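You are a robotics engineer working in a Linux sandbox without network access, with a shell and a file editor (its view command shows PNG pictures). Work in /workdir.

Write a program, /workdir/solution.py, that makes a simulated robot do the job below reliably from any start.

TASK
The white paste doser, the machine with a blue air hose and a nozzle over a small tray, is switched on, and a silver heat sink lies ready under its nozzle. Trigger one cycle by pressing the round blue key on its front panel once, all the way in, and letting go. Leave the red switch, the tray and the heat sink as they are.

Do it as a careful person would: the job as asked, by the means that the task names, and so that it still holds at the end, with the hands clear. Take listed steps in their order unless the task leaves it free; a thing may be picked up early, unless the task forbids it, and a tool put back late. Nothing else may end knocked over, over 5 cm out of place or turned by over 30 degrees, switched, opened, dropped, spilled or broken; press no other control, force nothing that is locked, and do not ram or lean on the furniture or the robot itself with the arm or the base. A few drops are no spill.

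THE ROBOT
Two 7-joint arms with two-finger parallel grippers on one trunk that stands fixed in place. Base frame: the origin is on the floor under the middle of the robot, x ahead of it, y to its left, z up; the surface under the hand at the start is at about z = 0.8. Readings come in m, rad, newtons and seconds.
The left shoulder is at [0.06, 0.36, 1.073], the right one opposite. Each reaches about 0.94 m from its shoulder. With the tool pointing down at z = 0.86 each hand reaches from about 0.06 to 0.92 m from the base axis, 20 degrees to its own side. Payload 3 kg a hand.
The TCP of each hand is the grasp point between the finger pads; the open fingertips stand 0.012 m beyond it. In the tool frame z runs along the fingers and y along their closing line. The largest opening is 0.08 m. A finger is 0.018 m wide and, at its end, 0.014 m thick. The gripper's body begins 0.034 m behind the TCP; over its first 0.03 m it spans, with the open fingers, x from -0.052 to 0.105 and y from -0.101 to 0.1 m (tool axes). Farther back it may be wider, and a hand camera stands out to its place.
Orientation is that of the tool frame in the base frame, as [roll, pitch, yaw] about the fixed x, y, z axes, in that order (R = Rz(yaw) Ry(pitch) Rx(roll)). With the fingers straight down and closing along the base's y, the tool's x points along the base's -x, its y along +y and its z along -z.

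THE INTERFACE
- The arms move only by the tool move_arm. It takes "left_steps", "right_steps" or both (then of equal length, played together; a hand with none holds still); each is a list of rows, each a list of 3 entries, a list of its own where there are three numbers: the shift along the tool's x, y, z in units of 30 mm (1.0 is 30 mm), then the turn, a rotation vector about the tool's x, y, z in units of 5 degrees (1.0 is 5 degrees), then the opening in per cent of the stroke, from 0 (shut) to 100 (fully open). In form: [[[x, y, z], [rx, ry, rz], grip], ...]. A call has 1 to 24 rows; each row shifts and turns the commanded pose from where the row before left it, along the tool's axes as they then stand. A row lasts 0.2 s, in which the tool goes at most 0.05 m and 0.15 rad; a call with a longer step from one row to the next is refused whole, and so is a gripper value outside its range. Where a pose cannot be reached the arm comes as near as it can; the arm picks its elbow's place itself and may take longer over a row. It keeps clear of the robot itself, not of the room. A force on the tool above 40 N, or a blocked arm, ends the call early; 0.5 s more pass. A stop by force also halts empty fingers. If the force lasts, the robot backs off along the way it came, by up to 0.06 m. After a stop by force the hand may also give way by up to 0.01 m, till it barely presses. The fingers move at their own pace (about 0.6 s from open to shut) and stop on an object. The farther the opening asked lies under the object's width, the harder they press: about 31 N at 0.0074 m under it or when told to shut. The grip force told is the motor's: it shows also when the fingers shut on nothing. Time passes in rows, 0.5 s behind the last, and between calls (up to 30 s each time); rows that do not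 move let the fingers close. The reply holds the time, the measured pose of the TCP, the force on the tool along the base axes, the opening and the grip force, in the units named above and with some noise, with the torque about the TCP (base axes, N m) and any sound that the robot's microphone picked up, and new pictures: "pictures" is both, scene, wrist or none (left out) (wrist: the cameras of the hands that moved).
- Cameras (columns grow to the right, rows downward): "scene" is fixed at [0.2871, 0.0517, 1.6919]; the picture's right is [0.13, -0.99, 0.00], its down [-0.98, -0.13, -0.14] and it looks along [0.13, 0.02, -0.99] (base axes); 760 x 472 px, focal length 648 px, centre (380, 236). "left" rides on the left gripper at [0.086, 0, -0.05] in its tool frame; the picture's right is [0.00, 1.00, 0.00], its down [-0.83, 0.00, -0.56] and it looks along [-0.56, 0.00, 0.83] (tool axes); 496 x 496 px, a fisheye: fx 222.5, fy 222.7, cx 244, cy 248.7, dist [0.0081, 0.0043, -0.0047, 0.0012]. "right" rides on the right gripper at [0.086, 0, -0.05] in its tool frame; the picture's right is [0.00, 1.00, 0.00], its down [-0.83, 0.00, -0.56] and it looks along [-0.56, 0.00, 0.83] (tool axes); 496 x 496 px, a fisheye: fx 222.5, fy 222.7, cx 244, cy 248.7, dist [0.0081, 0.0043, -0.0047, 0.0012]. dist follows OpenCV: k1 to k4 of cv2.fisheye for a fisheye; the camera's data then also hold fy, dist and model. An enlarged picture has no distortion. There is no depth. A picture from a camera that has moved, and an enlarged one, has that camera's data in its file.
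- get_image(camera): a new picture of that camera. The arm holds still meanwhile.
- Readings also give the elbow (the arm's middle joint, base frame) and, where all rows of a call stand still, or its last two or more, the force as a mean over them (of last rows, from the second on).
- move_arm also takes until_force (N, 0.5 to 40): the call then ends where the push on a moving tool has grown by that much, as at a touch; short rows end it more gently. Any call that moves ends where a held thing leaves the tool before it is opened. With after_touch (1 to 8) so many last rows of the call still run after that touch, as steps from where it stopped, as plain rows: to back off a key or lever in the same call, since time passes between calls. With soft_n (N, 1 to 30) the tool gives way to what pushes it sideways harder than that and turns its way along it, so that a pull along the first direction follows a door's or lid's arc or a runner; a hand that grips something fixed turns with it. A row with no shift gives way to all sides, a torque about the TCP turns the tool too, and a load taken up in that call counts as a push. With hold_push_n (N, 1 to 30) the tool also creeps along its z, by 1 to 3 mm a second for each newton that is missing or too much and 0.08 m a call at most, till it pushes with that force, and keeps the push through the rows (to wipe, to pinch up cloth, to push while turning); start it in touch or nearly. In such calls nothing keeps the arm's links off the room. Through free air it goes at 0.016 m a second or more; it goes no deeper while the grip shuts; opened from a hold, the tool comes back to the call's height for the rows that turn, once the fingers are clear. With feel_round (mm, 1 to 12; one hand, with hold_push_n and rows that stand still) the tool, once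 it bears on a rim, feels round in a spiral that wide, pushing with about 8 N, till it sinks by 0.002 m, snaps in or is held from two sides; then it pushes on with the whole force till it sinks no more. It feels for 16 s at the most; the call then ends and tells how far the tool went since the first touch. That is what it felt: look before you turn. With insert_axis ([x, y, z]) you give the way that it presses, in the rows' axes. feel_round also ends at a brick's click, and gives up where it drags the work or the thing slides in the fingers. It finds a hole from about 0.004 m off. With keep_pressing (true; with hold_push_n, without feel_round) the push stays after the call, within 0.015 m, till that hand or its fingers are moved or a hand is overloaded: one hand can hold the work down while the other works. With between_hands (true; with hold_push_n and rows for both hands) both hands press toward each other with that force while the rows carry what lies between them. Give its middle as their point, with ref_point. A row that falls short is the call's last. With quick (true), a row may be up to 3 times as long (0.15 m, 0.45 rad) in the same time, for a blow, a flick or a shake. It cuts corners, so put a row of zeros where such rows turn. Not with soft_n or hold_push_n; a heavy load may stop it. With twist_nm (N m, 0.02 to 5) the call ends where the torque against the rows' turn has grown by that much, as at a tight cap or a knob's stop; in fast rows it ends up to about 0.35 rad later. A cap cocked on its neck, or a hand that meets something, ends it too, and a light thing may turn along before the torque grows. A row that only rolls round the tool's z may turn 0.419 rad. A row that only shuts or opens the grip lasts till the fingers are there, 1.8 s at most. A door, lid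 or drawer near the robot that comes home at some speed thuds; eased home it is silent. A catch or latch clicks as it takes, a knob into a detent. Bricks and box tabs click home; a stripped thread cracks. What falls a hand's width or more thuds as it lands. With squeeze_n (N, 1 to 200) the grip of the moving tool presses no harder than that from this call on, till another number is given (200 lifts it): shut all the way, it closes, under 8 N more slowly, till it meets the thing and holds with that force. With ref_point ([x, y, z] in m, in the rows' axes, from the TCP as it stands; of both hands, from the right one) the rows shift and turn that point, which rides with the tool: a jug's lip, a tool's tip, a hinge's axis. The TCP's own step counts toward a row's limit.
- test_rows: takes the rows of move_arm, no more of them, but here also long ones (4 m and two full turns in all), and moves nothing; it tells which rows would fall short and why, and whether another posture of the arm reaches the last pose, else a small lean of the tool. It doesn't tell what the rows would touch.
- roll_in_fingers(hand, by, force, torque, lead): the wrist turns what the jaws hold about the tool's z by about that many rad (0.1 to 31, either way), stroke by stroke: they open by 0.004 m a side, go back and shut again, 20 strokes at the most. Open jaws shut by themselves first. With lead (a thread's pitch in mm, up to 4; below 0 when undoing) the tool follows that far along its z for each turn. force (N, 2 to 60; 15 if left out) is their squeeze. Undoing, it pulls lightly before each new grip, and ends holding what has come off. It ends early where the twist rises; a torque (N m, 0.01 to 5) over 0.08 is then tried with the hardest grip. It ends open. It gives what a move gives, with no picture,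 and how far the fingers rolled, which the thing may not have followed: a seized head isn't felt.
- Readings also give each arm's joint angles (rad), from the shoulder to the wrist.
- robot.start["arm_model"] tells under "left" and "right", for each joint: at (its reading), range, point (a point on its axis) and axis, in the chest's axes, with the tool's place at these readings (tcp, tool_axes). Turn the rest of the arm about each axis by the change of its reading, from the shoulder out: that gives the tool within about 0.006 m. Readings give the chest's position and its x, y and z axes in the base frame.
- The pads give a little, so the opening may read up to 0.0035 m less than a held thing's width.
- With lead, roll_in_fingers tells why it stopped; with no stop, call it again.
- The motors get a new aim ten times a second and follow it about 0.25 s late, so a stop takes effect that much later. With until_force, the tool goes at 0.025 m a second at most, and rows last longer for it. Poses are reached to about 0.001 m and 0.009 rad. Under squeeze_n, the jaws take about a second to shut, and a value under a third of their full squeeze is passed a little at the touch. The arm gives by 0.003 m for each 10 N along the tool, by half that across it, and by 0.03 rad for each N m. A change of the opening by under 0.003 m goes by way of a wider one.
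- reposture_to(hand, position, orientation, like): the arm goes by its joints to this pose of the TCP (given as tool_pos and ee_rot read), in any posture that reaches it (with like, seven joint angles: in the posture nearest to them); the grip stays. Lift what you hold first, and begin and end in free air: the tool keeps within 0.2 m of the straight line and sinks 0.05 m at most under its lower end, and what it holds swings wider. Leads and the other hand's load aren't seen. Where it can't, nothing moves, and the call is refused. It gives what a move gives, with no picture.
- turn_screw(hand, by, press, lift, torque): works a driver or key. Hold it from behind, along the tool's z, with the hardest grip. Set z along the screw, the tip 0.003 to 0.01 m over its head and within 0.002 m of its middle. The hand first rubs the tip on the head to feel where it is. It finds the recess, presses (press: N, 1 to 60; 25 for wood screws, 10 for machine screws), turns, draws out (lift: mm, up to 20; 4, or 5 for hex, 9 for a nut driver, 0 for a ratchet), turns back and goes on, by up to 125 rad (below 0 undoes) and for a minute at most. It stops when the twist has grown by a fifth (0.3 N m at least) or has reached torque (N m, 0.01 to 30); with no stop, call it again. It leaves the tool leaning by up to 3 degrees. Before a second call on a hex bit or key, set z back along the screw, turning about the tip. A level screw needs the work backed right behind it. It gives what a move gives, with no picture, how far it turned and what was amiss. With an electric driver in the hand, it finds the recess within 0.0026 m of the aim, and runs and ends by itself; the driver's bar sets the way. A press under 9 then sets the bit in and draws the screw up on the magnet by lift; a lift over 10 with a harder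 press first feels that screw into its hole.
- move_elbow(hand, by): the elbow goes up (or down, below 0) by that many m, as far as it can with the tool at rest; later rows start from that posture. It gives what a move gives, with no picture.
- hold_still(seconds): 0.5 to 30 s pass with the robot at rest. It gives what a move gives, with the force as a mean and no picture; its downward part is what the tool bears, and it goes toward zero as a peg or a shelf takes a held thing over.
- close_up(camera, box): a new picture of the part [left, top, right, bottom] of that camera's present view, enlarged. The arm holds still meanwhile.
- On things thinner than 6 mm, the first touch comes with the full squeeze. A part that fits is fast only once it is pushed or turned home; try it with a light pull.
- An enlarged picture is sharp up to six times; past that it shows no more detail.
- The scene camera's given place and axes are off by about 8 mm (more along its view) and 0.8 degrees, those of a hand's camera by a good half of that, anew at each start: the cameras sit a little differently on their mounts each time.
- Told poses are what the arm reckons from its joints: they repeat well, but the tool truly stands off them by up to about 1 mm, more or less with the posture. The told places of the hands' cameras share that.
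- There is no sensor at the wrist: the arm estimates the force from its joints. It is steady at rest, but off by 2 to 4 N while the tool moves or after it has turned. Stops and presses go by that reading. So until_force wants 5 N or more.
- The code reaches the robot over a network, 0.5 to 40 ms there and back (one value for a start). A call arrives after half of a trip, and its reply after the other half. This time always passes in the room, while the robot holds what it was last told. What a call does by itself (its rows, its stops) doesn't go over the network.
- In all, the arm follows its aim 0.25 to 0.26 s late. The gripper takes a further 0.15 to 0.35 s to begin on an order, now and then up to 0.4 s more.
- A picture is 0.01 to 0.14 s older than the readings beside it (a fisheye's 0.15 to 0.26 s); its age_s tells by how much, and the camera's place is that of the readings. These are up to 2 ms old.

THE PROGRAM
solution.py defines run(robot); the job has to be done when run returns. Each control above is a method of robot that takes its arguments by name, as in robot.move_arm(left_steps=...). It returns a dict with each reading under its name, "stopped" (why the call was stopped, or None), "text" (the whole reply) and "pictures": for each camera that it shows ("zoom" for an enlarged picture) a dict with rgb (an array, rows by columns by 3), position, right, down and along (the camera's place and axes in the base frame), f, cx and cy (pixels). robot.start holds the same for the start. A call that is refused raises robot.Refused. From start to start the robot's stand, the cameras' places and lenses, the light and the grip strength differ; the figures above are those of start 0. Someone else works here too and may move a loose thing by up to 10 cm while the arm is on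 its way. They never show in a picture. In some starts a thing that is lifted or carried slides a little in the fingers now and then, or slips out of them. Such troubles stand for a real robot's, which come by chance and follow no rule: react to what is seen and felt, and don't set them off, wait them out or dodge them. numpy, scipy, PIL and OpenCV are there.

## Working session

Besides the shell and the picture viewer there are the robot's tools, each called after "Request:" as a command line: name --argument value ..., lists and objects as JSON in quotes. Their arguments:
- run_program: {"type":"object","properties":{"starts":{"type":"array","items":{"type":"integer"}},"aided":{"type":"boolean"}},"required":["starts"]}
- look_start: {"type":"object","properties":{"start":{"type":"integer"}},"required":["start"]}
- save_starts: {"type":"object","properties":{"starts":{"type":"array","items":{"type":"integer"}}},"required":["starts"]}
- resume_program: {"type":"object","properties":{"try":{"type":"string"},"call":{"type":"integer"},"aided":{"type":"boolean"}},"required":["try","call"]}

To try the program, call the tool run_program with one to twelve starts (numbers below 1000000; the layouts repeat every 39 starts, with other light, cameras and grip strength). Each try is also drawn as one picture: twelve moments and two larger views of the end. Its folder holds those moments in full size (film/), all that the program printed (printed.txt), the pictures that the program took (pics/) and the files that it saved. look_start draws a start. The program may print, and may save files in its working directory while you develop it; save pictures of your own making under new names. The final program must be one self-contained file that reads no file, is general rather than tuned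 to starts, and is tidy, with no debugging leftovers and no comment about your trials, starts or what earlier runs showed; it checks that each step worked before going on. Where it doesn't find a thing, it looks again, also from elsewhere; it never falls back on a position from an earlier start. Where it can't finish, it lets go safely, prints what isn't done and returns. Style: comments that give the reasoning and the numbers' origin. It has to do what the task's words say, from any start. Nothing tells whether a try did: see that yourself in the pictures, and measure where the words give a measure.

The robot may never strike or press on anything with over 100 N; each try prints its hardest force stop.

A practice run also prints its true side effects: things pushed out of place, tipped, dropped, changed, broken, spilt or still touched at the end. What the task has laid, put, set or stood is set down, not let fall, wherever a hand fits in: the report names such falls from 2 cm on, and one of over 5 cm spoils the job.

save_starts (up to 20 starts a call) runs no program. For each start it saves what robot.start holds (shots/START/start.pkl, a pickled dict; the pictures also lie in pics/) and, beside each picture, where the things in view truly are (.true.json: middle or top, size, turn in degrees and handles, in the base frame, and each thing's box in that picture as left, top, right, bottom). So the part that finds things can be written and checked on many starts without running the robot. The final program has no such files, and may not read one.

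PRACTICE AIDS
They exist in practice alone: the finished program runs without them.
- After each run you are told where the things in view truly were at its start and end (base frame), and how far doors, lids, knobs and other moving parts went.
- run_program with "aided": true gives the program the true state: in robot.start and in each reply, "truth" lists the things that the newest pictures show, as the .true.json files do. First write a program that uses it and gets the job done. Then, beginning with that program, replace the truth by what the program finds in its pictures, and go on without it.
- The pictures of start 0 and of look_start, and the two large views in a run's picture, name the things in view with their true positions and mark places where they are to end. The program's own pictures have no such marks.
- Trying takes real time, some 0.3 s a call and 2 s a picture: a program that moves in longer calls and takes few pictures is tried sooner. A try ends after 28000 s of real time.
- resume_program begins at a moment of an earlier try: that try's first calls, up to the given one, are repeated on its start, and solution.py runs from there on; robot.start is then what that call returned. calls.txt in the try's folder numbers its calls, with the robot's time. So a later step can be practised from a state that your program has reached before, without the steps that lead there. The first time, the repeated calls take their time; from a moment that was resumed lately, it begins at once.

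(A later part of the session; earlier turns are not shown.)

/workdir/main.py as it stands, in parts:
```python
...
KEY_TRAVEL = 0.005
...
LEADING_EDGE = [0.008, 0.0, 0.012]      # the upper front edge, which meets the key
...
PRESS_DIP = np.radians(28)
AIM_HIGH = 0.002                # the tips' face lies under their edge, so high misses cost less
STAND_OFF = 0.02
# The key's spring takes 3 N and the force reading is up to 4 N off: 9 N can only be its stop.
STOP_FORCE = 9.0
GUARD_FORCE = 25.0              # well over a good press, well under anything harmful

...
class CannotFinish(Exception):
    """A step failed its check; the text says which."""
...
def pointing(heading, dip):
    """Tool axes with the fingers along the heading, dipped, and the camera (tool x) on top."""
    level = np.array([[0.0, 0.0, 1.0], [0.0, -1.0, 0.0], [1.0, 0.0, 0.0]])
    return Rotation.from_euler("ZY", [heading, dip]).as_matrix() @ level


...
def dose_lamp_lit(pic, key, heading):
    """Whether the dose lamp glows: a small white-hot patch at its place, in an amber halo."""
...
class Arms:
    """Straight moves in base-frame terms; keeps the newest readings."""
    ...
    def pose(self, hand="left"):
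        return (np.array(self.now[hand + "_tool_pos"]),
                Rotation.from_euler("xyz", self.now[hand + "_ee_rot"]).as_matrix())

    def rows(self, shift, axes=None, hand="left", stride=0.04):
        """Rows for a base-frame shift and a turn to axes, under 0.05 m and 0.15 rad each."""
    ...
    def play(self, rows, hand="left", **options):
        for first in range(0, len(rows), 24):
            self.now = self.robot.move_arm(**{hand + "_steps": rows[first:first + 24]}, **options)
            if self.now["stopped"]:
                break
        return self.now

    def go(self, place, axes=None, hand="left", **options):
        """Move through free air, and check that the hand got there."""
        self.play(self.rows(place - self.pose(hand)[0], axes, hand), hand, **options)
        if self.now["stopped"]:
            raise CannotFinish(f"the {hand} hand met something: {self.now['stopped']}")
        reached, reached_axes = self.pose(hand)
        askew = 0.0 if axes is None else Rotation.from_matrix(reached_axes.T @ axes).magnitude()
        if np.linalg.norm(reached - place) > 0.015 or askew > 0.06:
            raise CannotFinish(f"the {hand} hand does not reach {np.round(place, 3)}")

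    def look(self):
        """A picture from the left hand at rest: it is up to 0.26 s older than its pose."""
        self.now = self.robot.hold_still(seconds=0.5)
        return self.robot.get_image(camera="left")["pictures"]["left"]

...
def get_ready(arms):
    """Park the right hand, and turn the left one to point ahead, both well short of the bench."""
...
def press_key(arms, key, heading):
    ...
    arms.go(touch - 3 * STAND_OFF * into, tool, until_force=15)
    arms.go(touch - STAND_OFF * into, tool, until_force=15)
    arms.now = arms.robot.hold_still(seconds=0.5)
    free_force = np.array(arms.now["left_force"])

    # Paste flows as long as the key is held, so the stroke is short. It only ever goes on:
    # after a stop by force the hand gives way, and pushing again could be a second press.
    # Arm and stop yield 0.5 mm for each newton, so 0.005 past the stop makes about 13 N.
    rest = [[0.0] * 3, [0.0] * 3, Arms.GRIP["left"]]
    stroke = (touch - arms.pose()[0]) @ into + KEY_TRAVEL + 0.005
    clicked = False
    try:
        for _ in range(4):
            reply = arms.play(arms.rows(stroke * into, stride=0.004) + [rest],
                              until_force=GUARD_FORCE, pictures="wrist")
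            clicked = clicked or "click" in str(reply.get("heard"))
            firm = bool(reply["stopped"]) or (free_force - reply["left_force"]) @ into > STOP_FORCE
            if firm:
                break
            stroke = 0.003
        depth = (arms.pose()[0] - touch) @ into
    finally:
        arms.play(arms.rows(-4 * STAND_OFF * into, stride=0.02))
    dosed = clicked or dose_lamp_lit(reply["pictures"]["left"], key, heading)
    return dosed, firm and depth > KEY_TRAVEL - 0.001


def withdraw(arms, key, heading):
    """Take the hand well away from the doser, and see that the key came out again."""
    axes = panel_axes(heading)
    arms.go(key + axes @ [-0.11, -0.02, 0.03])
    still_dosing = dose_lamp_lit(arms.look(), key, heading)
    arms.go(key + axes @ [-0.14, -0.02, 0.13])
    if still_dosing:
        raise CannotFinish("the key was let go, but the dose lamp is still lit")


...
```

Request:
run_program --starts '[17,14,3,11,30]'

```text
start 17: the program ran to its end; ended at 34 s after 37 calls; force stops 0; side effects: none; picture: runs/009_start17/film.png
truly, at the start (base frame, m): paste doser dose key middle [0.534, -0.015, 0.848], slid to -0.0 (shut 0.0, open 0.005); copper wire spool middle [0.718, -0.394, 0.957], turned -90.0 degrees; coil winder spool turntable middle [0.718, -0.394, 0.936], turned to 0.0 degrees (shut 0.0, open 360.0); coil winder spindle middle [0.62, -0.46, 0.939], turned to -0.0 degrees (shut 0.0, open 360.0); paste doser slide tray middle [0.626, 0.04, 0.897], slid to 0.0 (shut 0.0, open 0.16); heat sink middle [0.66, 0.04, 0.915], turned 90.0 degrees; press-fit header middle [0.378, 0.319, 0.825], slid to 0.0 (shut 0.0, open 0.005); header card middle [0.36, 0.36, 0.814], turned -93.0 degrees;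 paste doser power switch middle [0.533, -0.063, 0.85], turned to 7.0 degrees (shut -7.0, open 7.0); coil winder zero key middle [0.534, -0.52, 0.86], slid to -0.0 (shut 0.0, open 0.005); coil winder crank middle [0.64, -0.607, 0.949], turned to -0.0 degrees (shut 0.0, open 360.0); transistor module middle [0.36, -0.26, 0.813], turned -87.0 degrees; bobbin middle [0.37, -0.38, 0.817], turned -84.0 degrees; arbor press ram middle [0.63, 0.62, 1.007], slid to -0.0 (shut 0.0, open 0.055); arbor press slide tray middle [0.601, 0.62, 0.877], slid to 0.0 (shut 0.0, open 0.17)
truly, at the end (base frame, m): paste doser dose key middle [0.534, -0.015, 0.848], slid to -0.0 (shut 0.0, open 0.005); paste doser power switch middle [0.533, -0.063, 0.85], turned to 7.0 degrees (shut -7.0, open 7.0); paste doser slide tray middle [0.626, 0.04, 0.897], slid to 0.0 (shut 0.0, open 0.16); transistor module middle [0.36, -0.26, 0.813], turned -87.0 degrees; heat sink middle [0.66, 0.04, 0.915], turned 90.0 degrees; coil winder spindle middle [0.62, -0.46, 0.939], turned to -0.0 degrees (shut 0.0, open 360.0); bobbin middle [0.37, -0.38, 0.817], turned -84.0 degrees; coil winder zero key middle [0.534, -0.52, 0.86], slid to -0.0 (shut 0.0, open 0.005); copper wire spool middle [0.718, -0.394, 0.957], turned -90.0 degrees; coil winder crank middle [0.64, -0.607, 0.949], turned to -0.0 degrees (shut 0.0, open 360.0); coil winder spool turntable middle [0.718, -0.394, 0.936], turned to 0.0 degrees (shut 0.0, open 360.0); wiping cloth middle [0.373, -0.602, 0.801], its own corners [[0.277, -0.517, 0.803], [0.287, -0.693, 0.801], [0.464, -0.685, 0.801], [0.454, -0.508, 0.801]], 100% lying open; press-fit header middle [0.378, 0.319, 0.825], slid to 0.0 (shut 0.0, open 0.005); header card middle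 [0.36, 0.36, 0.814], turned -93.0 degrees
truly, parts that move: paste doser dose key slides from 0 (shut) to 5 (open) mm: -0 at the start, -0 to 5 on the way, -0 at the end; coil winder spool turntable turns from 0 (shut) to 360 (open) degrees: 0 at the start, 0 to 0 on the way, 0 at the end; coil winder spindle turns from 0 (shut) to 360 (open) degrees: -0 at the start, -0 to -0 on the way, -0 at the end; paste doser slide tray slides from 0 (shut) to 160 (open) mm: 0 at the start, 0 to 0 on the way, 0 at the end; press-fit header slides from 0 (shut) to 5 (open) mm: 0 at the start, 0 to 0 on the way, 0 at the end; paste doser power switch turns from -7 (shut) to 7 (open) degrees: 7 at the start, 7 to 7 on the way, 7 at the end; coil winder zero key slides from 0 (shut) to 5 (open) mm: -0 at the start, -0 to -0 on the way, -0 at the end; coil winder crank turns from 0 (shut) to 360 (open) degrees: -0 at the start, -0 to -0 on the way, -0 at the end
A cycle was triggered, but the key's stop was not felt where it should be
key_can 1; key_can 1; find_ke ([531.7, -14.7, 846.2], -0.0); camera_ [1.1, -2.6, -4.9]; camera_ [1.1, -2.4, -4.9]; camera_ [1.4, -2.0, -5.1]; measure ([529.1, -13.5, 848.7], -0.0); [t 29.4 [0.5187, -0.0133, 0.8491] F [-13.9, 6.1, 3.5] click None]; press_k [True, False]; dose_la False

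start 14: the program ran to its end; ended at 39 s after 37 calls; force stops 0; side effects: none; picture: runs/009_start14/film.png
truly, at the start (base frame, m): paste doser dose key middle [0.834, -0.015, 0.848], slid to -0.0 (shut 0.0, open 0.005); transistor module middle [0.66, -0.26, 0.813], turned -87.0 degrees; press-fit header middle [0.678, 0.319, 0.825], slid to 0.0 (shut 0.0, open 0.005); header card middle [0.66, 0.36, 0.814], turned -93.0 degrees; bobbin middle [0.67, -0.38, 0.817], turned -84.0 degrees; paste doser power switch middle [0.833, -0.063, 0.85], turned to 7.0 degrees (shut -7.0, open 7.0); coil winder zero key middle [0.834, -0.52, 0.86], slid to -0.0 (shut 0.0, open 0.005); coil winder spindle middle [0.92, -0.46, 0.939], turned to -0.0 degrees (shut 0.0, open 360.0); wiping cloth middle [0.673, -0.602, 0.801], its own corners [[0.577, -0.517, 0.803], [0.587, -0.693, 0.801], [0.764, -0.684, 0.801], [0.754, -0.508, 0.801]], 100% lying open; paste doser slide tray middle [0.926, 0.04, 0.897], slid to 0.0 (shut 0.0, open 0.16); arbor press ram middle [0.93, 0.62, 1.007], slid to -0.0 (shut 0.0, open 0.055); arbor press slide tray middle [0.901, 0.62, 0.877], slid to 0.0 (shut 0.0, open 0.17)
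truly, at the end (base frame, m): paste doser dose key middle [0.834, -0.015, 0.848], slid to -0.0 (shut 0.0, open 0.005); paste doser power switch middle [0.833, -0.063, 0.85], turned to 7.0 degrees (shut -7.0, open 7.0); paste doser slide tray middle [0.926, 0.04, 0.897], slid to 0.0 (shut 0.0, open 0.16); transistor module middle [0.66, -0.26, 0.813], turned -87.0 degrees; heat sink middle [0.96, 0.04, 0.915], turned 90.0 degrees; bobbin middle [0.67, -0.38, 0.817], turned -84.0 degrees; press-fit header middle [0.678, 0.319, 0.825], slid to 0.0 (shut 0.0, open 0.005); header card middle [0.66, 0.36, 0.814], turned -93.0 degrees
truly, parts that move: paste doser dose key slides from 0 (shut) to 5 (open) mm: -0 at the start, -0 to 5 on the way, -0 at the end; press-fit header slides from 0 (shut) to 5 (open) mm: 0 at the start, 0 to 0 on the way, 0 at the end; paste doser power switch turns from -7 (shut) to 7 (open) degrees: 7 at the start, 7 to 7 on the way, 7 at the end; coil winder zero key slides from 0 (shut) to 5 (open) mm: -0 at the start, -0 to -0 on the way, -0 at the end; coil winder spindle turns from 0 (shut) to 360 (open) degrees: -0 at the start, -0 to -0 on the way, -0 at the end; paste doser slide tray slides from 0 (shut) to 160 (open) mm: 0 at the start, 0 to 0 on the way, 0 at the end; arbor press ram slides from 0 (shut) to 55 (open) mm: -0 at the start, -0 to -0 on the way, -0 at the end; arbor press slide tray slides from 0 (shut) to 170 (open) mm: 0 at the start, 0 to 0 on the way, 0 at the end
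Done: the blue key was pressed once, to its stop, and let go.
key_can 1; key_can 1; find_ke ([822.1, -11.4, 859.1], 1.7); camera_ [-5.2, 1.2, 4.7]; camera_ [-5.5, 1.0, 4.7]; camera_ [-5.6, 1.1, 5.0]; measure ([827.4, -15.2, 849.6], 0.2); [t 34.7 [0.8179, -0.0152, 0.8506] F [-17.2, 6.1, 3.6] click None]; press_k [True, True]; dose_la False

start 3: the program ran to its end; ended at 37 s after 37 calls; force stops 0; side effects: none; picture: runs/009_start3/film.png
truly, at the start (base frame, m): paste doser dose key middle [0.584, 0.085, 0.848], slid to -0.0 (shut 0.0, open 0.005); copper wire spool middle [0.768, -0.294, 0.957], turned -90.0 degrees; coil winder spool turntable middle [0.768, -0.294, 0.936], turned to 0.0 degrees (shut 0.0, open 360.0); press-fit header middle [0.428, 0.419, 0.825], slid to 0.0 (shut 0.0, open 0.005); paste doser power switch middle [0.583, 0.037, 0.85], turned to 7.0 degrees (shut -7.0, open 7.0); coil winder spindle middle [0.67, -0.36, 0.939], turned to -0.0 degrees (shut 0.0, open 360.0); header card middle [0.41, 0.46, 0.814], turned -93.0 degrees; paste doser slide tray middle [0.676, 0.14, 0.897], slid to 0.0 (shut 0.0, open 0.16); heat sink middle [0.71, 0.14, 0.915], turned 90.0 degrees; transistor module middle [0.41, -0.16, 0.813], turned -87.0 degrees; coil winder zero key middle [0.584, -0.42, 0.86], slid to -0.0 (shut 0.0, open 0.005); bobbin middle [0.42, -0.28, 0.817], turned -84.0 degrees; arbor press ram middle [0.68, 0.72, 1.007], slid to -0.0 (shut 0.0, open 0.055); arbor press slide tray middle [0.652, 0.72, 0.877], slid to 0.0 (shut 0.0, open 0.17)
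truly, at the end (base frame, m): paste doser dose key middle [0.584, 0.085, 0.848], slid to -0.0 (shut 0.0, open 0.005); paste doser power switch middle [0.583, 0.037, 0.85], turned to 7.0 degrees (shut -7.0, open 7.0); paste doser slide tray middle [0.676, 0.14, 0.897], slid to 0.0 (shut 0.0, open 0.16); transistor module middle [0.41, -0.16, 0.813], turned -87.0 degrees; heat sink middle [0.71, 0.14, 0.915], turned 90.0 degrees; coil winder zero key middle [0.584, -0.42, 0.86], slid to -0.0 (shut 0.0, open 0.005); bobbin middle [0.42, -0.28, 0.817], turned -84.0 degrees; coil winder spindle middle [0.67, -0.36, 0.939], turned to -0.0 degrees (shut 0.0, open 360.0); wiping cloth middle [0.423, -0.502, 0.801], its own corners [[0.327, -0.417, 0.803], [0.337, -0.594, 0.801], [0.514, -0.585, 0.801], [0.504, -0.408, 0.801]], 100% lying open; coil winder crank middle [0.69, -0.508, 0.949], turned to -0.0 degrees (shut 0.0, open 360.0); press-fit header middle [0.428, 0.419, 0.825], slid to 0.0 (shut 0.0, open 0.005); copper wire spool middle [0.768, -0.294, 0.957], turned -90.0 degrees; coil winder spool turntable middle [0.768, -0.294, 0.936], turned to 0.0 degrees (shut 0.0, open 360.0); header card middle [0.41, 0.46, 0.814], turned -93.0 degrees
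truly, parts that move: paste doser dose key slides from 0 (shut) to 5 (open) mm: -0 at the start, -0 to 5 on the way, -0 at the end; coil winder spool turntable turns from 0 (shut) to 360 (open) degrees: 0 at the start, 0 to 0 on the way, 0 at the end; press-fit header slides from 0 (shut) to 5 (open) mm: 0 at the start, 0 to 0 on the way, 0 at the end; paste doser power switch turns from -7 (shut) to 7 (open) degrees: 7 at the start, 7 to 7 on the way, 7 at the end; coil winder spindle turns from 0 (shut) to 360 (open) degrees: -0 at the start, -0 to -0 on the way, -0 at the end; paste doser slide tray slides from 0 (shut) to 160 (open) mm: 0 at the start, 0 to 0 on the way, 0 at the end; coil winder zero key slides from 0 (shut) to 5 (open) mm: -0 at the start, -0 to -0 on the way, -0 at the end; arbor press ram slides from 0 (shut) to 55 (open) mm: -0 at the start, -0 to -0 on the way, -0 at the end
Done: the blue key was pressed once, to its stop, and let go.
key_can 1; key_can 1; find_ke ([576.9, 87.9, 845.2], -0.6); camera_ [4.1, 0.4, -0.8]; camera_ [4.1, 0.3, -0.9]; camera_ [4.5, 0.3, -1.2]; measure ([577.8, 85.5, 849.1], -0.6); [t 31.4 [0.5683, 0.0859, 0.8499] F [-12.0, 3.6, 4.3] click None]; press_k [True, True]; dose_la False

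start 11: the program ran to its end; ended at 37 s after 37 calls; force stops 0; side effects: none; picture: runs/009_start11/film.png
truly, at the start (base frame, m): paste doser dose key middle [0.584, 0.035, 0.848], slid to -0.0 (shut 0.0, open 0.005); paste doser power switch middle [0.583, -0.013, 0.85], turned to 7.0 degrees (shut -7.0, open 7.0); paste doser slide tray middle [0.676, 0.09, 0.897], slid to 0.0 (shut 0.0, open 0.16); heat sink middle [0.71, 0.09, 0.915], turned 90.0 degrees; transistor module middle [0.41, -0.21, 0.813], turned -87.0 degrees; press-fit header middle [0.428, 0.369, 0.825], slid to 0.0 (shut 0.0, open 0.005); header card middle [0.41, 0.41, 0.814], turned -93.0 degrees; bobbin middle [0.42, -0.33, 0.817], turned -84.0 degrees; copper wire spool middle [0.768, -0.344, 0.957], turned -90.0 degrees; coil winder spindle middle [0.67, -0.41, 0.939], turned to -0.0 degrees (shut 0.0, open 360.0); coil winder spool turntable middle [0.768, -0.344, 0.936], turned to 0.0 degrees (shut 0.0, open 360.0); coil winder zero key middle [0.584, -0.47, 0.86], slid to -0.0 (shut 0.0, open 0.005)
truly, at the end (base frame, m): paste doser dose key middle [0.584, 0.035, 0.848], slid to -0.0 (shut 0.0, open 0.005); paste doser power switch middle [0.583, -0.013, 0.85], turned to 7.0 degrees (shut -7.0, open 7.0); paste doser slide tray middle [0.676, 0.09, 0.897], slid to 0.0 (shut 0.0, open 0.16); transistor module middle [0.41, -0.21, 0.813], turned -87.0 degrees; heat sink middle [0.71, 0.09, 0.915], turned 90.0 degrees; bobbin middle [0.42, -0.33, 0.817], turned -84.0 degrees; coil winder spindle middle [0.67, -0.41, 0.939], turned to -0.0 degrees (shut 0.0, open 360.0); coil winder zero key middle [0.584, -0.47, 0.86], slid to -0.0 (shut 0.0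, open 0.005); wiping cloth middle [0.423, -0.552, 0.801], its own corners [[0.327, -0.467, 0.803], [0.337, -0.643, 0.801], [0.514, -0.634, 0.801], [0.504, -0.458, 0.801]], 100% lying open; press-fit header middle [0.428, 0.369, 0.825], slid to 0.0 (shut 0.0, open 0.005); copper wire spool middle [0.768, -0.344, 0.957], turned -90.0 degrees; coil winder spool turntable middle [0.768, -0.344, 0.936], turned to 0.0 degrees (shut 0.0, open 360.0); header card middle [0.41, 0.41, 0.814], turned -93.0 degrees
truly, parts that move: paste doser dose key slides from 0 (shut) to 5 (open) mm: -0 at the start, -0 to 5 on the way, -0 at the end; paste doser power switch turns from -7 (shut) to 7 (open) degrees: 7 at the start, 7 to 7 on the way, 7 at the end; paste doser slide tray slides from 0 (shut) to 160 (open) mm: 0 at the start, 0 to 0 on the way, 0 at the end; press-fit header slides from 0 (shut) to 5 (open) mm: 0 at the start, 0 to 0 on the way, 0 at the end; coil winder spindle turns from 0 (shut) to 360 (open) degrees: -0 at the start, -0 to -0 on the way, -0 at the end; coil winder spool turntable turns from 0 (shut) to 360 (open) degrees: 0 at the start, 0 to 0 on the way, 0 at the end; coil winder zero key slides from 0 (shut) to 5 (open) mm: -0 at the start, -0 to -0 on the way, -0 at the end; coil winder crank turns from 0 (shut) to 360 (open) degrees: -0 at the start, -0 to -0 on the way, -0 at the end
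Done: the blue key was pressed once, to its stop, and let go.
key_can 1; key_can 1; find_ke ([576.5, 45.5, 850.0], -2.2); camera_ [-0.2, 8.1, -0.0]; camera_ [-0.3, 8.3, 0.2]; camera_ [-0.5, 8.3, 0.1]; measure ([578.3, 35.3, 848.0], -1.2); [t 31.6 [0.5686, 0.035, 0.8487] F [-14.6, 3.4, 2.8] click None]; press_k [True, True]; dose_la False

start 30: the program ran to its end; ended at 35 s after 37 calls; force stops 0; side effects: none; picture: runs/009_start30/film.png
truly, at the start (base frame, m): paste doser dose key middle [0.534, -0.015, 0.848], slid to -0.0 (shut 0.0, open 0.005); heat sink middle [0.66, 0.04, 0.915], turned 90.0 degrees; paste doser slide tray middle [0.626, 0.04, 0.897], slid to 0.0 (shut 0.0, open 0.16); paste doser power switch middle [0.533, -0.063, 0.85], turned to 7.0 degrees (shut -7.0, open 7.0); arbor press lever middle [0.627, 0.501, 1.178], turned to -0.0 degrees (shut 0.0, open 75.0); transistor module middle [0.36, -0.26, 0.813], turned -87.0 degrees; copper wire spool middle [0.718, -0.394, 0.957], turned -90.0 degrees; coil winder spindle middle [0.62, -0.46, 0.939], turned to -0.0 degrees (shut 0.0, open 360.0); coil winder spool turntable middle [0.718, -0.394, 0.936], turned to 0.0 degrees (shut 0.0, open 360.0); bobbin middle [0.37, -0.38, 0.817], turned -84.0 degrees; press-fit header middle [0.378, 0.319, 0.825], slid to 0.0 (shut 0.0, open 0.005); coil winder zero key middle [0.534, -0.52, 0.86], slid to -0.0 (shut 0.0, open 0.005); header card middle [0.36, 0.36, 0.814], turned -93.0 degrees; arbor press ram middle [0.63, 0.62, 1.007], slid to -0.0 (shut 0.0, open 0.055); arbor press slide tray middle [0.602, 0.62, 0.877], slid to 0.0 (shut 0.0, open 0.17)
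truly, at the end (base frame, m): paste doser dose key middle [0.534, -0.015, 0.848], slid to -0.0 (shut 0.0, open 0.005); paste doser power switch middle [0.533, -0.063, 0.85], turned to 7.0 degrees (shut -7.0, open 7.0); paste doser slide tray middle [0.626, 0.04, 0.897], slid to 0.0 (shut 0.0, open 0.16); transistor module middle [0.36, -0.26, 0.813], turned -87.0 degrees; heat sink middle [0.66, 0.04, 0.915], turned 90.0 degrees; coil winder spindle middle [0.62, -0.46, 0.939], turned to -0.0 degrees (shut 0.0, open 360.0); bobbin middle [0.37, -0.38, 0.817], turned -84.0 degrees; coil winder zero key middle [0.534, -0.52, 0.86], slid to -0.0 (shut 0.0, open 0.005); copper wire spool middle [0.718, -0.394, 0.957], turned -90.0 degrees; coil winder crank middle [0.64, -0.608, 0.949], turned to -0.0 degrees (shut 0.0, open 360.0); coil winder spool turntable middle [0.718, -0.394, 0.936], turned to 0.0 degrees (shut 0.0, open 360.0); wiping cloth middle [0.373, -0.602, 0.801], its own corners [[0.277, -0.517, 0.803], [0.287, -0.694, 0.801], [0.464, -0.685, 0.801], [0.454, -0.508, 0.801]], 100% lying open; press-fit header middle [0.378, 0.319, 0.825], slid to 0.0 (shut 0.0, open 0.005); header card middle [0.36, 0.36, 0.814], turned -93.0 degrees
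truly, parts that move: paste doser dose key slides from 0 (shut) to 5 (open) mm: -0 at the start, -0 to 5 on the way, -0 at the end; paste doser slide tray slides from 0 (shut) to 160 (open) mm: 0 at the start, 0 to 0 on the way, 0 at the end; paste doser power switch turns from -7 (shut) to 7 (open) degrees: 7 at the start, 7 to 7 on the way, 7 at the end; arbor press lever turns from 0 (shut) to 75 (open) degrees: -0 at the start, -0 to -0 on the way, -0 at the end; coil winder spindle turns from 0 (shut) to 360 (open) degrees: -0 at the start, -0 to -0 on the way, -0 at the end; coil winder spool turntable turns from 0 (shut) to 360 (open) degrees: 0 at the start, 0 to 0 on the way, 0 at the end; press-fit header slides from 0 (shut) to 5 (open) mm: 0 at the start, 0 to 0 on the way, 0 at the end; coil winder zero key slides from 0 (shut) to 5 (open) mm: -0 at the start, -0 to -0 on the way, -0 at the end
Done: the blue key was pressed once, to its stop, and let go.
key_can 1; key_can 1; find_ke ([527.9, -11.7, 845.5], -0.7); camera_ [2.2, 1.3, -3.4]; camera_ [2.2, 1.1, -3.9]; camera_ [1.6, 1.2, -3.6]; measure ([528.2, -14.7, 848.3], -0.7); [t 30.6 [0.5181, -0.0143, 0.8485] F [-13.4, 5.9, 2.5] click None]; press_k [True, True]; dose_la False
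```

```bash
cd /workdir; cat > chk.py <<'E'
import sys,pickle,glob,numpy as np,main
np.set_printoptions(precision=2,suppress=True,linewidth=200)
for f in sorted(glob.glob(f'runs/{sys.argv[1]}*/log.pkl')):
    L=pickle.load(open(f,'rb'));P=[r for n,a,r in L if n=='play']
    i=[k for k,r in enumerate(P) if r.get('heard')]
    a,b=P[i[0]-1],P[i[0]]
    F=np.subtract(b['left_force'],a['left_force']);T=np.subtract(b['left_torque'],a['left_torque'])
    r=main.pointing(0,main.PRESS_DIP)@main.LEADING_EDGE
    print(f,'clicks',len(i),'dF',F,'dT',T,'T if tip',np.cross(r,F),'maxF elsewhere',max(np.linalg.norm(p['left_force']) for p in P if p is not b).round(1))
E
python3 chk.py 009
```

```text
runs/009_start11/log.pkl clicks 1 dF [-14.8   1.7   3.6] dT [-0.15 -0.34  0.23] T if tip [-0.   -0.07  0.02] maxF elsewhere 4.2
runs/009_start14/log.pkl clicks 1 dF [-14.1   4.9   3.8] dT [-0.12  0.15  0.19] T if tip [-0.01 -0.07  0.07] maxF elsewhere 5.7
runs/009_start17/log.pkl clicks 1 dF [-13.4   3.5   2.7] dT [ 0.32 -0.02  0.4 ] T if tip [-0.01 -0.06  0.05] maxF elsewhere 6.0
runs/009_start3/log.pkl clicks 1 dF [-10.3   4.    4.6] dT [-0.11  0.01  0.04] T if tip [-0.01 -0.08  0.06] maxF elsewhere 7.4
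runs/009_start30/log.pkl clicks 1 dF [-11.1   7.6   0.7] dT [-0.23 -0.04 -0.47] T if tip [-0.01 -0.03  0.11] maxF elsewhere 5.8
```

View /workdir/runs/009_start30/film.png

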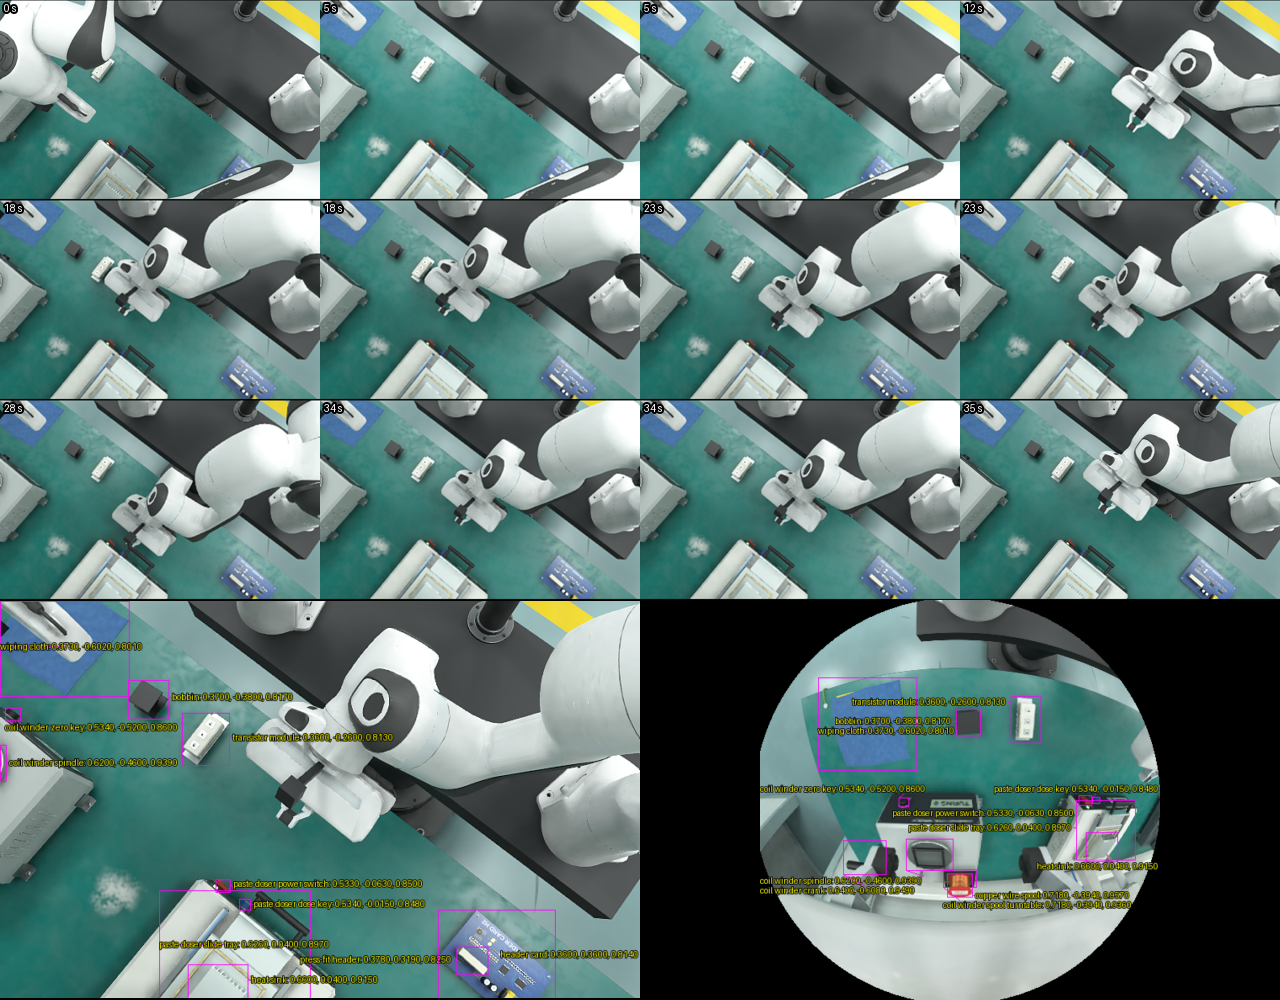

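Request:
save_starts --starts '[101,202,303,404,505,606,707,808,909,1010,1111,1212,1313,1414,1515,1616,1717,1818,1919,2020]'

```text
shots/101: start.pkl, pics/000_scene.true.json, pics/000_right.true.json, pics/000_left.true.json
shots/202: start.pkl, pics/000_scene.true.json, pics/000_right.true.json, pics/000_left.true.json
shots/303: start.pkl, pics/000_scene.true.json, pics/000_right.true.json, pics/000_left.true.json
shots/404: start.pkl, pics/000_scene.true.json, pics/000_right.true.json, pics/000_left.true.json
shots/505: start.pkl, pics/000_scene.true.json, pics/000_right.true.json, pics/000_left.true.json
shots/606: start.pkl, pics/000_scene.true.json, pics/000_right.true.json, pics/000_left.true.json
shots/707: start.pkl, pics/000_scene.true.json, pics/000_right.true.json, pics/000_left.true.json
shots/808: start.pkl, pics/000_scene.true.json, pics/000_right.true.json, pics/000_left.true.json
shots/909: start.pkl, pics/000_scene.true.json, pics/000_right.true.json, pics/000_left.true.json
shots/1010: start.pkl, pics/000_scene.true.json, pics/000_right.true.json, pics/000_left.true.json
shots/1111: start.pkl, pics/000_scene.true.json, pics/000_right.true.json, pics/000_left.true.json
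shots/1212: start.pkl, pics/000_scene.true.json, pics/000_right.true.json, pics/000_left.true.json
shots/1313: start.pkl, pics/000_scene.true.json, pics/000_right.true.json, pics/000_left.true.json
shots/1414: start.pkl, pics/000_scene.true.json, pics/000_right.true.json, pics/000_left.true.json
shots/1515: start.pkl, pics/000_scene.true.json, pics/000_right.true.json, pics/000_left.true.json
shots/1616: start.pkl, pics/000_scene.true.json, pics/000_right.true.json, pics/000_left.true.json
shots/1717: start.pkl, pics/000_scene.true.json, pics/000_right.true.json, pics/000_left.true.json
shots/1818: start.pkl, pics/000_scene.true.json, pics/000_right.true.json, pics/000_left.true.json
shots/1919: start.pkl, pics/000_scene.true.json, pics/000_right.true.json, pics/000_left.true.json
shots/2020: start.pkl, pics/000_scene.true.json, pics/000_right.true.json, pics/000_left.true.json
```

```bash
cd /workdir; python3 - <<'E'
s=open('main.py').read()
s=s.replace('''        """Move through free air, and check that the hand got there."""
        self.play(self.rows(place - self.pose(hand)[0], axes, hand), hand, **options)
        if self.now["stopped"]:
            raise CannotFinish(f"the {hand} hand met something: {self.now['stopped']}")
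''','''        """Move through free air, and check that the hand got there; at a touch, back off."""
        shift = place - self.pose(hand)[0]
        stopped = self.play(self.rows(shift, axes, hand), hand, **options)["stopped"]
        if stopped:
            self.play(self.rows(-0.03 * shift / max(np.linalg.norm(shift), 0.03), hand=hand), hand)
            raise CannotFinish(f"the {hand} hand met something: {stopped}")
''')
s=s.replace('''    return dosed, firm and depth > KEY_TRAVEL - 0.001
''','''    # The depth is good to 0.003; the key's face or the panel behind it would be 0.005 off.
    return dosed, firm and abs(depth - KEY_TRAVEL) < 0.0035
''')
open('main.py','w').write(s)
E
cat main.py > solution.py; cat >> solution.py <<'E'

def run(robot):
    arms=Arms(robot);get_ready(arms)
    tr=robot.start['truth'];tr=tr['things'] if isinstance(tr,dict) else tr
    K=np.array([t for t in tr if t['name']=='paste doser dose key'][0]['handles'][0])
    tool=pointing(0,PRESS_DIP);T=K+[0,0,AIM_HIGH]-tool@LEADING_EDGE
    Arms.GRIP['left']=38
    arms.go(T-[0.06,0,0],tool);arms.go(T-[0.02,0,0],tool);arms.look();f0=np.array(arms.now['left_force'])
    arms.go(T+[0.005,0,0],tool,until_force=8);arms.look();print('at depth',np.round((arms.pose()[0]-T)*1000,1),arms.now['left_force']-f0)
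    for d in (1,-1):
        r=arms.play(arms.rows(np.array([0,0,0.03*d]),stride=0.0015),until_force=7,pictures='wrist')
        print(d,r['stopped'],np.round((arms.pose()[0]-T)*1000,1))
        arms.go(T+[0.005,0,0],tool)
    arms.go(T-[0.08,0,0],tool)
E
cat > light.py <<'E'
import pickle,glob,numpy as np,cv2,json
from PIL import Image
R=[]
for f in glob.glob('shots/*/start.pkl'):
    s=int(f.split('/')[1]);d=pickle.load(open(f,'rb'));im=d['pictures']['left']['rgb']
    body=im[430:470,200:290].astype('f');m=body.mean((0,1))
    g=body.mean(2);noise=(g-cv2.GaussianBlur(g,(0,0),3)).std()
    k=[t for c in('scene','left','right') for t in json.load(open(f'shots/{s}/pics/000_{c}.true.json'))['things'] if t['name']=='paste doser dose key'][0]
    R.append((s,im[100:400,100:400].mean(),m[2]/m[1],m[0]/m[1],noise,d['pictures']['left']['f'],tuple(k['centre']+k['axis'])))
for i,n in enumerate(['mean','b/g','r/g','noise','f'],1):
    o=sorted(R,key=lambda r:r[i]);print(n,[(r[0],round(float(r[i]),2)) for r in o[:3]+o[-3:]])
import collections;print(collections.Counter(r[6] for r in R))
E
python3 light.py
```

```text
mean [(18, 101.44), (3, 105.12), (27, 105.22), (7, 153.92), (30, 156.55), (1515, 167.97)]
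b/g [(1, 0.93), (23, 0.94), (202, 0.94), (36, 1.02), (1616, 1.02), (808, 1.03)]
r/g [(10, 0.86), (303, 0.87), (1919, 0.89), (5, 0.98), (1818, 0.99), (1, 1.05)]
noise [(1717, 0.86), (18, 0.89), (707, 0.91), (34, 5.17), (8, 6.69), (6, 8.84)]
f [(3, 222.5), (909, 222.5), (2020, 222.5), (1, 222.5), (28, 222.5), (34, 222.5)]
Counter({(0.584, 0.035, 0.848, 1.0, 0.0, 0.0): 23, (0.534, 0.035, 0.848, 1.0, 0.0, 0.0): 16, (0.584, 0.085, 0.848, 1.0, 0.0, 0.0): 9, (0.834, -0.015, 0.848, 1.0, 0.0, 0.0): 7, (0.534, -0.015, 0.848, 1.0, 0.0, 0.0): 6})
```

Request:
run_program --starts '[2]' --aided true

```text
start 2: the program ran to its end; ended at 29 s after 19 calls; force stops 0; side effects: none; picture: runs/011_start2/film.png
truly, at the start (base frame, m): paste doser dose key middle [0.584, 0.035, 0.848], slid to -0.0 (shut 0.0, open 0.005); press-fit header middle [0.428, 0.369, 0.825], slid to 0.0 (shut 0.0, open 0.005); header card middle [0.41, 0.41, 0.814], turned -93.0 degrees; paste doser power switch middle [0.583, -0.013, 0.85], turned to 7.0 degrees (shut -7.0, open 7.0); copper wire spool middle [0.768, -0.344, 0.957], turned -90.0 degrees; coil winder spool turntable middle [0.768, -0.344, 0.936], turned to 0.0 degrees (shut 0.0, open 360.0); coil winder spindle middle [0.67, -0.41, 0.939], turned to -0.0 degrees (shut 0.0, open 360.0); paste doser slide tray middle [0.676, 0.09, 0.897], slid to 0.0 (shut 0.0, open 0.16); heat sink middle [0.71, 0.09, 0.915], turned 90.0 degrees; transistor module middle [0.41, -0.21, 0.813], turned -87.0 degrees; bobbin middle [0.42, -0.33, 0.817], turned -84.0 degrees; coil winder zero key middle [0.584, -0.47, 0.86], slid to -0.0 (shut 0.0, open 0.005); arbor press ram middle [0.68, 0.67, 1.007], slid to -0.0 (shut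 0.0, open 0.055); coil winder crank middle [0.69, -0.557, 0.949], turned to -0.0 degrees (shut 0.0, open 360.0); arbor press slide tray middle [0.651, 0.67, 0.877], slid to 0.0 (shut 0.0, open 0.17)
truly, at the end (base frame, m): paste doser dose key middle [0.584, 0.035, 0.848], slid to -0.0 (shut 0.0, open 0.005); paste doser power switch middle [0.583, -0.013, 0.85], turned to 7.0 degrees (shut -7.0, open 7.0); paste doser slide tray middle [0.676, 0.09, 0.897], slid to -0.0 (shut 0.0, open 0.16); heat sink middle [0.71, 0.09, 0.915], turned 90.0 degrees; transistor module middle [0.41, -0.21, 0.813], turned -87.0 degrees; bobbin middle [0.42, -0.33, 0.817], turned -84.0 degrees; coil winder spindle middle [0.67, -0.41, 0.939], turned to -0.0 degrees (shut 0.0, open 360.0); coil winder zero key middle [0.584, -0.47, 0.86], slid to -0.0 (shut 0.0, open 0.005); press-fit header middle [0.428, 0.369, 0.825], slid to 0.0 (shut 0.0, open 0.005); wiping cloth middle [0.423, -0.552, 0.801], its own corners [[0.327, -0.467, 0.803], [0.337, -0.643, 0.801], [0.514, -0.634, 0.801], [0.504, -0.458, 0.801]], 100% lying open; coil winder crank middle [0.69, -0.557, 0.949], turned to -0.0 degrees (shut 0.0, open 360.0); header card middle [0.41, 0.41, 0.814], turned -93.0 degrees; copper wire spool middle [0.768, -0.344, 0.957], turned -90.0 degrees; coil winder spool turntable middle [0.768, -0.344, 0.936], turned to 0.0 degrees (shut 0.0, open 360.0)
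truly, parts that move: paste doser dose key slides from 0 (shut) to 5 (open) mm: -0 at the start, -0 to -0 on the way, -0 at the end; press-fit header slides from 0 (shut) to 5 (open) mm: 0 at the start, 0 to 0 on the way, 0 at the end; paste doser power switch turns from -7 (shut) to 7 (open) degrees: 7 at the start, 7 to 7 on the way, 7 at the end; coil winder spool turntable turns from 0 (shut) to 360 (open) degrees: 0 at the start, 0 to 0 on the way, 0 at the end; coil winder spindle turns from 0 (shut) to 360 (open) degrees: -0 at the start, -0 to -0 on the way, -0 at the end; paste doser slide tray slides from 0 (shut) to 160 (open) mm: 0 at the start, 0 to 0 on the way, -0 at the end; coil winder zero key slides from 0 (shut) to 5 (open) mm: -0 at the start, -0 to -0 on the way, -0 at the end; arbor press ram slides from 0 (shut) to 55 (open) mm: -0 at the start, -0 to -0 on the way, -0 at the end
at depth [6.  0.  0.4] [ 5.2  4.7 -2.2]
1 None [ 5.2 -0.2 30.3]
-1 stopped in row 19 (left hand): the force on the tool changed by as much as was asked; the commanded pose now lies on the row's line, as far along as the tool got [  5.6   0.9 -23.7]
```

```bash
cd /workdir; python3 - <<'E'
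s=open('main.py').read()
old=s[s.index('    rest = [[0.0] * 3'):s.index('def withdraw')]
new='''    rest = [[0.0] * 3, [0.0] * 3, Arms.GRIP["left"]]
    aimed = (arms.pose()[0] - touch) @ into
    clicked = False
    try:
        for aim in KEY_TRAVEL + np.array([0.005, 0.008, 0.011, 0.014]):
            reply = arms.play(arms.rows((aim - aimed) * into, stride=0.004) + [rest],
                              until_force=GUARD_FORCE, pictures="wrist")
            aimed, depth = aim, (arms.pose()[0] - touch) @ into
            push = (free_force - reply["left_force"]) @ into
            clicked = clicked or "click" in str(reply.get("heard"))
            firm = bool(reply["stopped"]) or (push > STOP_FORCE and aimed - depth > STOP_LAG)
            if firm:
                break
    finally:
        arms.play(arms.rows(-4 * STAND_OFF * into, stride=0.02))
    dosed = clicked or dose_lamp_lit(reply["pictures"]["left"], key, heading)
    # The depth is good to 0.003; a stop at the key's face or on the panel would be 0.005 off.
    return dosed, firm and abs(depth - KEY_TRAVEL) < 0.0035


'''
s=s.replace(old,new)
s=s.replace('''# The key's spring takes 3 N and the force reading is up to 4 N off: 9 N can only be its stop.
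STOP_FORCE = 9.0
''','''# The key's spring takes 3 N, which holds the arm back by 0.0015, and the force reading is some
# 4 N off. So only the key's stop gives both this push and this lag behind the aim.
STOP_FORCE = 9.0
STOP_LAG = 0.003
''')
open('main.py','w').write(s)
E
cat main.py > solution.py; cat >> solution.py <<'E'

_mk,_fk=match_key,fit_key;_n=[0,0]
def match_key(a,b):
    _n[0]+=1;r=_mk(a,b);print('-' if r is None else '+',end='')
    if r is not None:_n.append(r)
    return _n[-1] if _n[0]==21 else None
def fit_key(p,g,h):
    _n[1]+=1;r=_fk(p,g,h);print(None if r is None else np.round(r*1000,1),end='')
    if _n[1]<4:return None
    return r-[0.02,0,0] if _n[1]==4 else r
E
cat wrap.py >> solution.py
```

```text
(no output)
```

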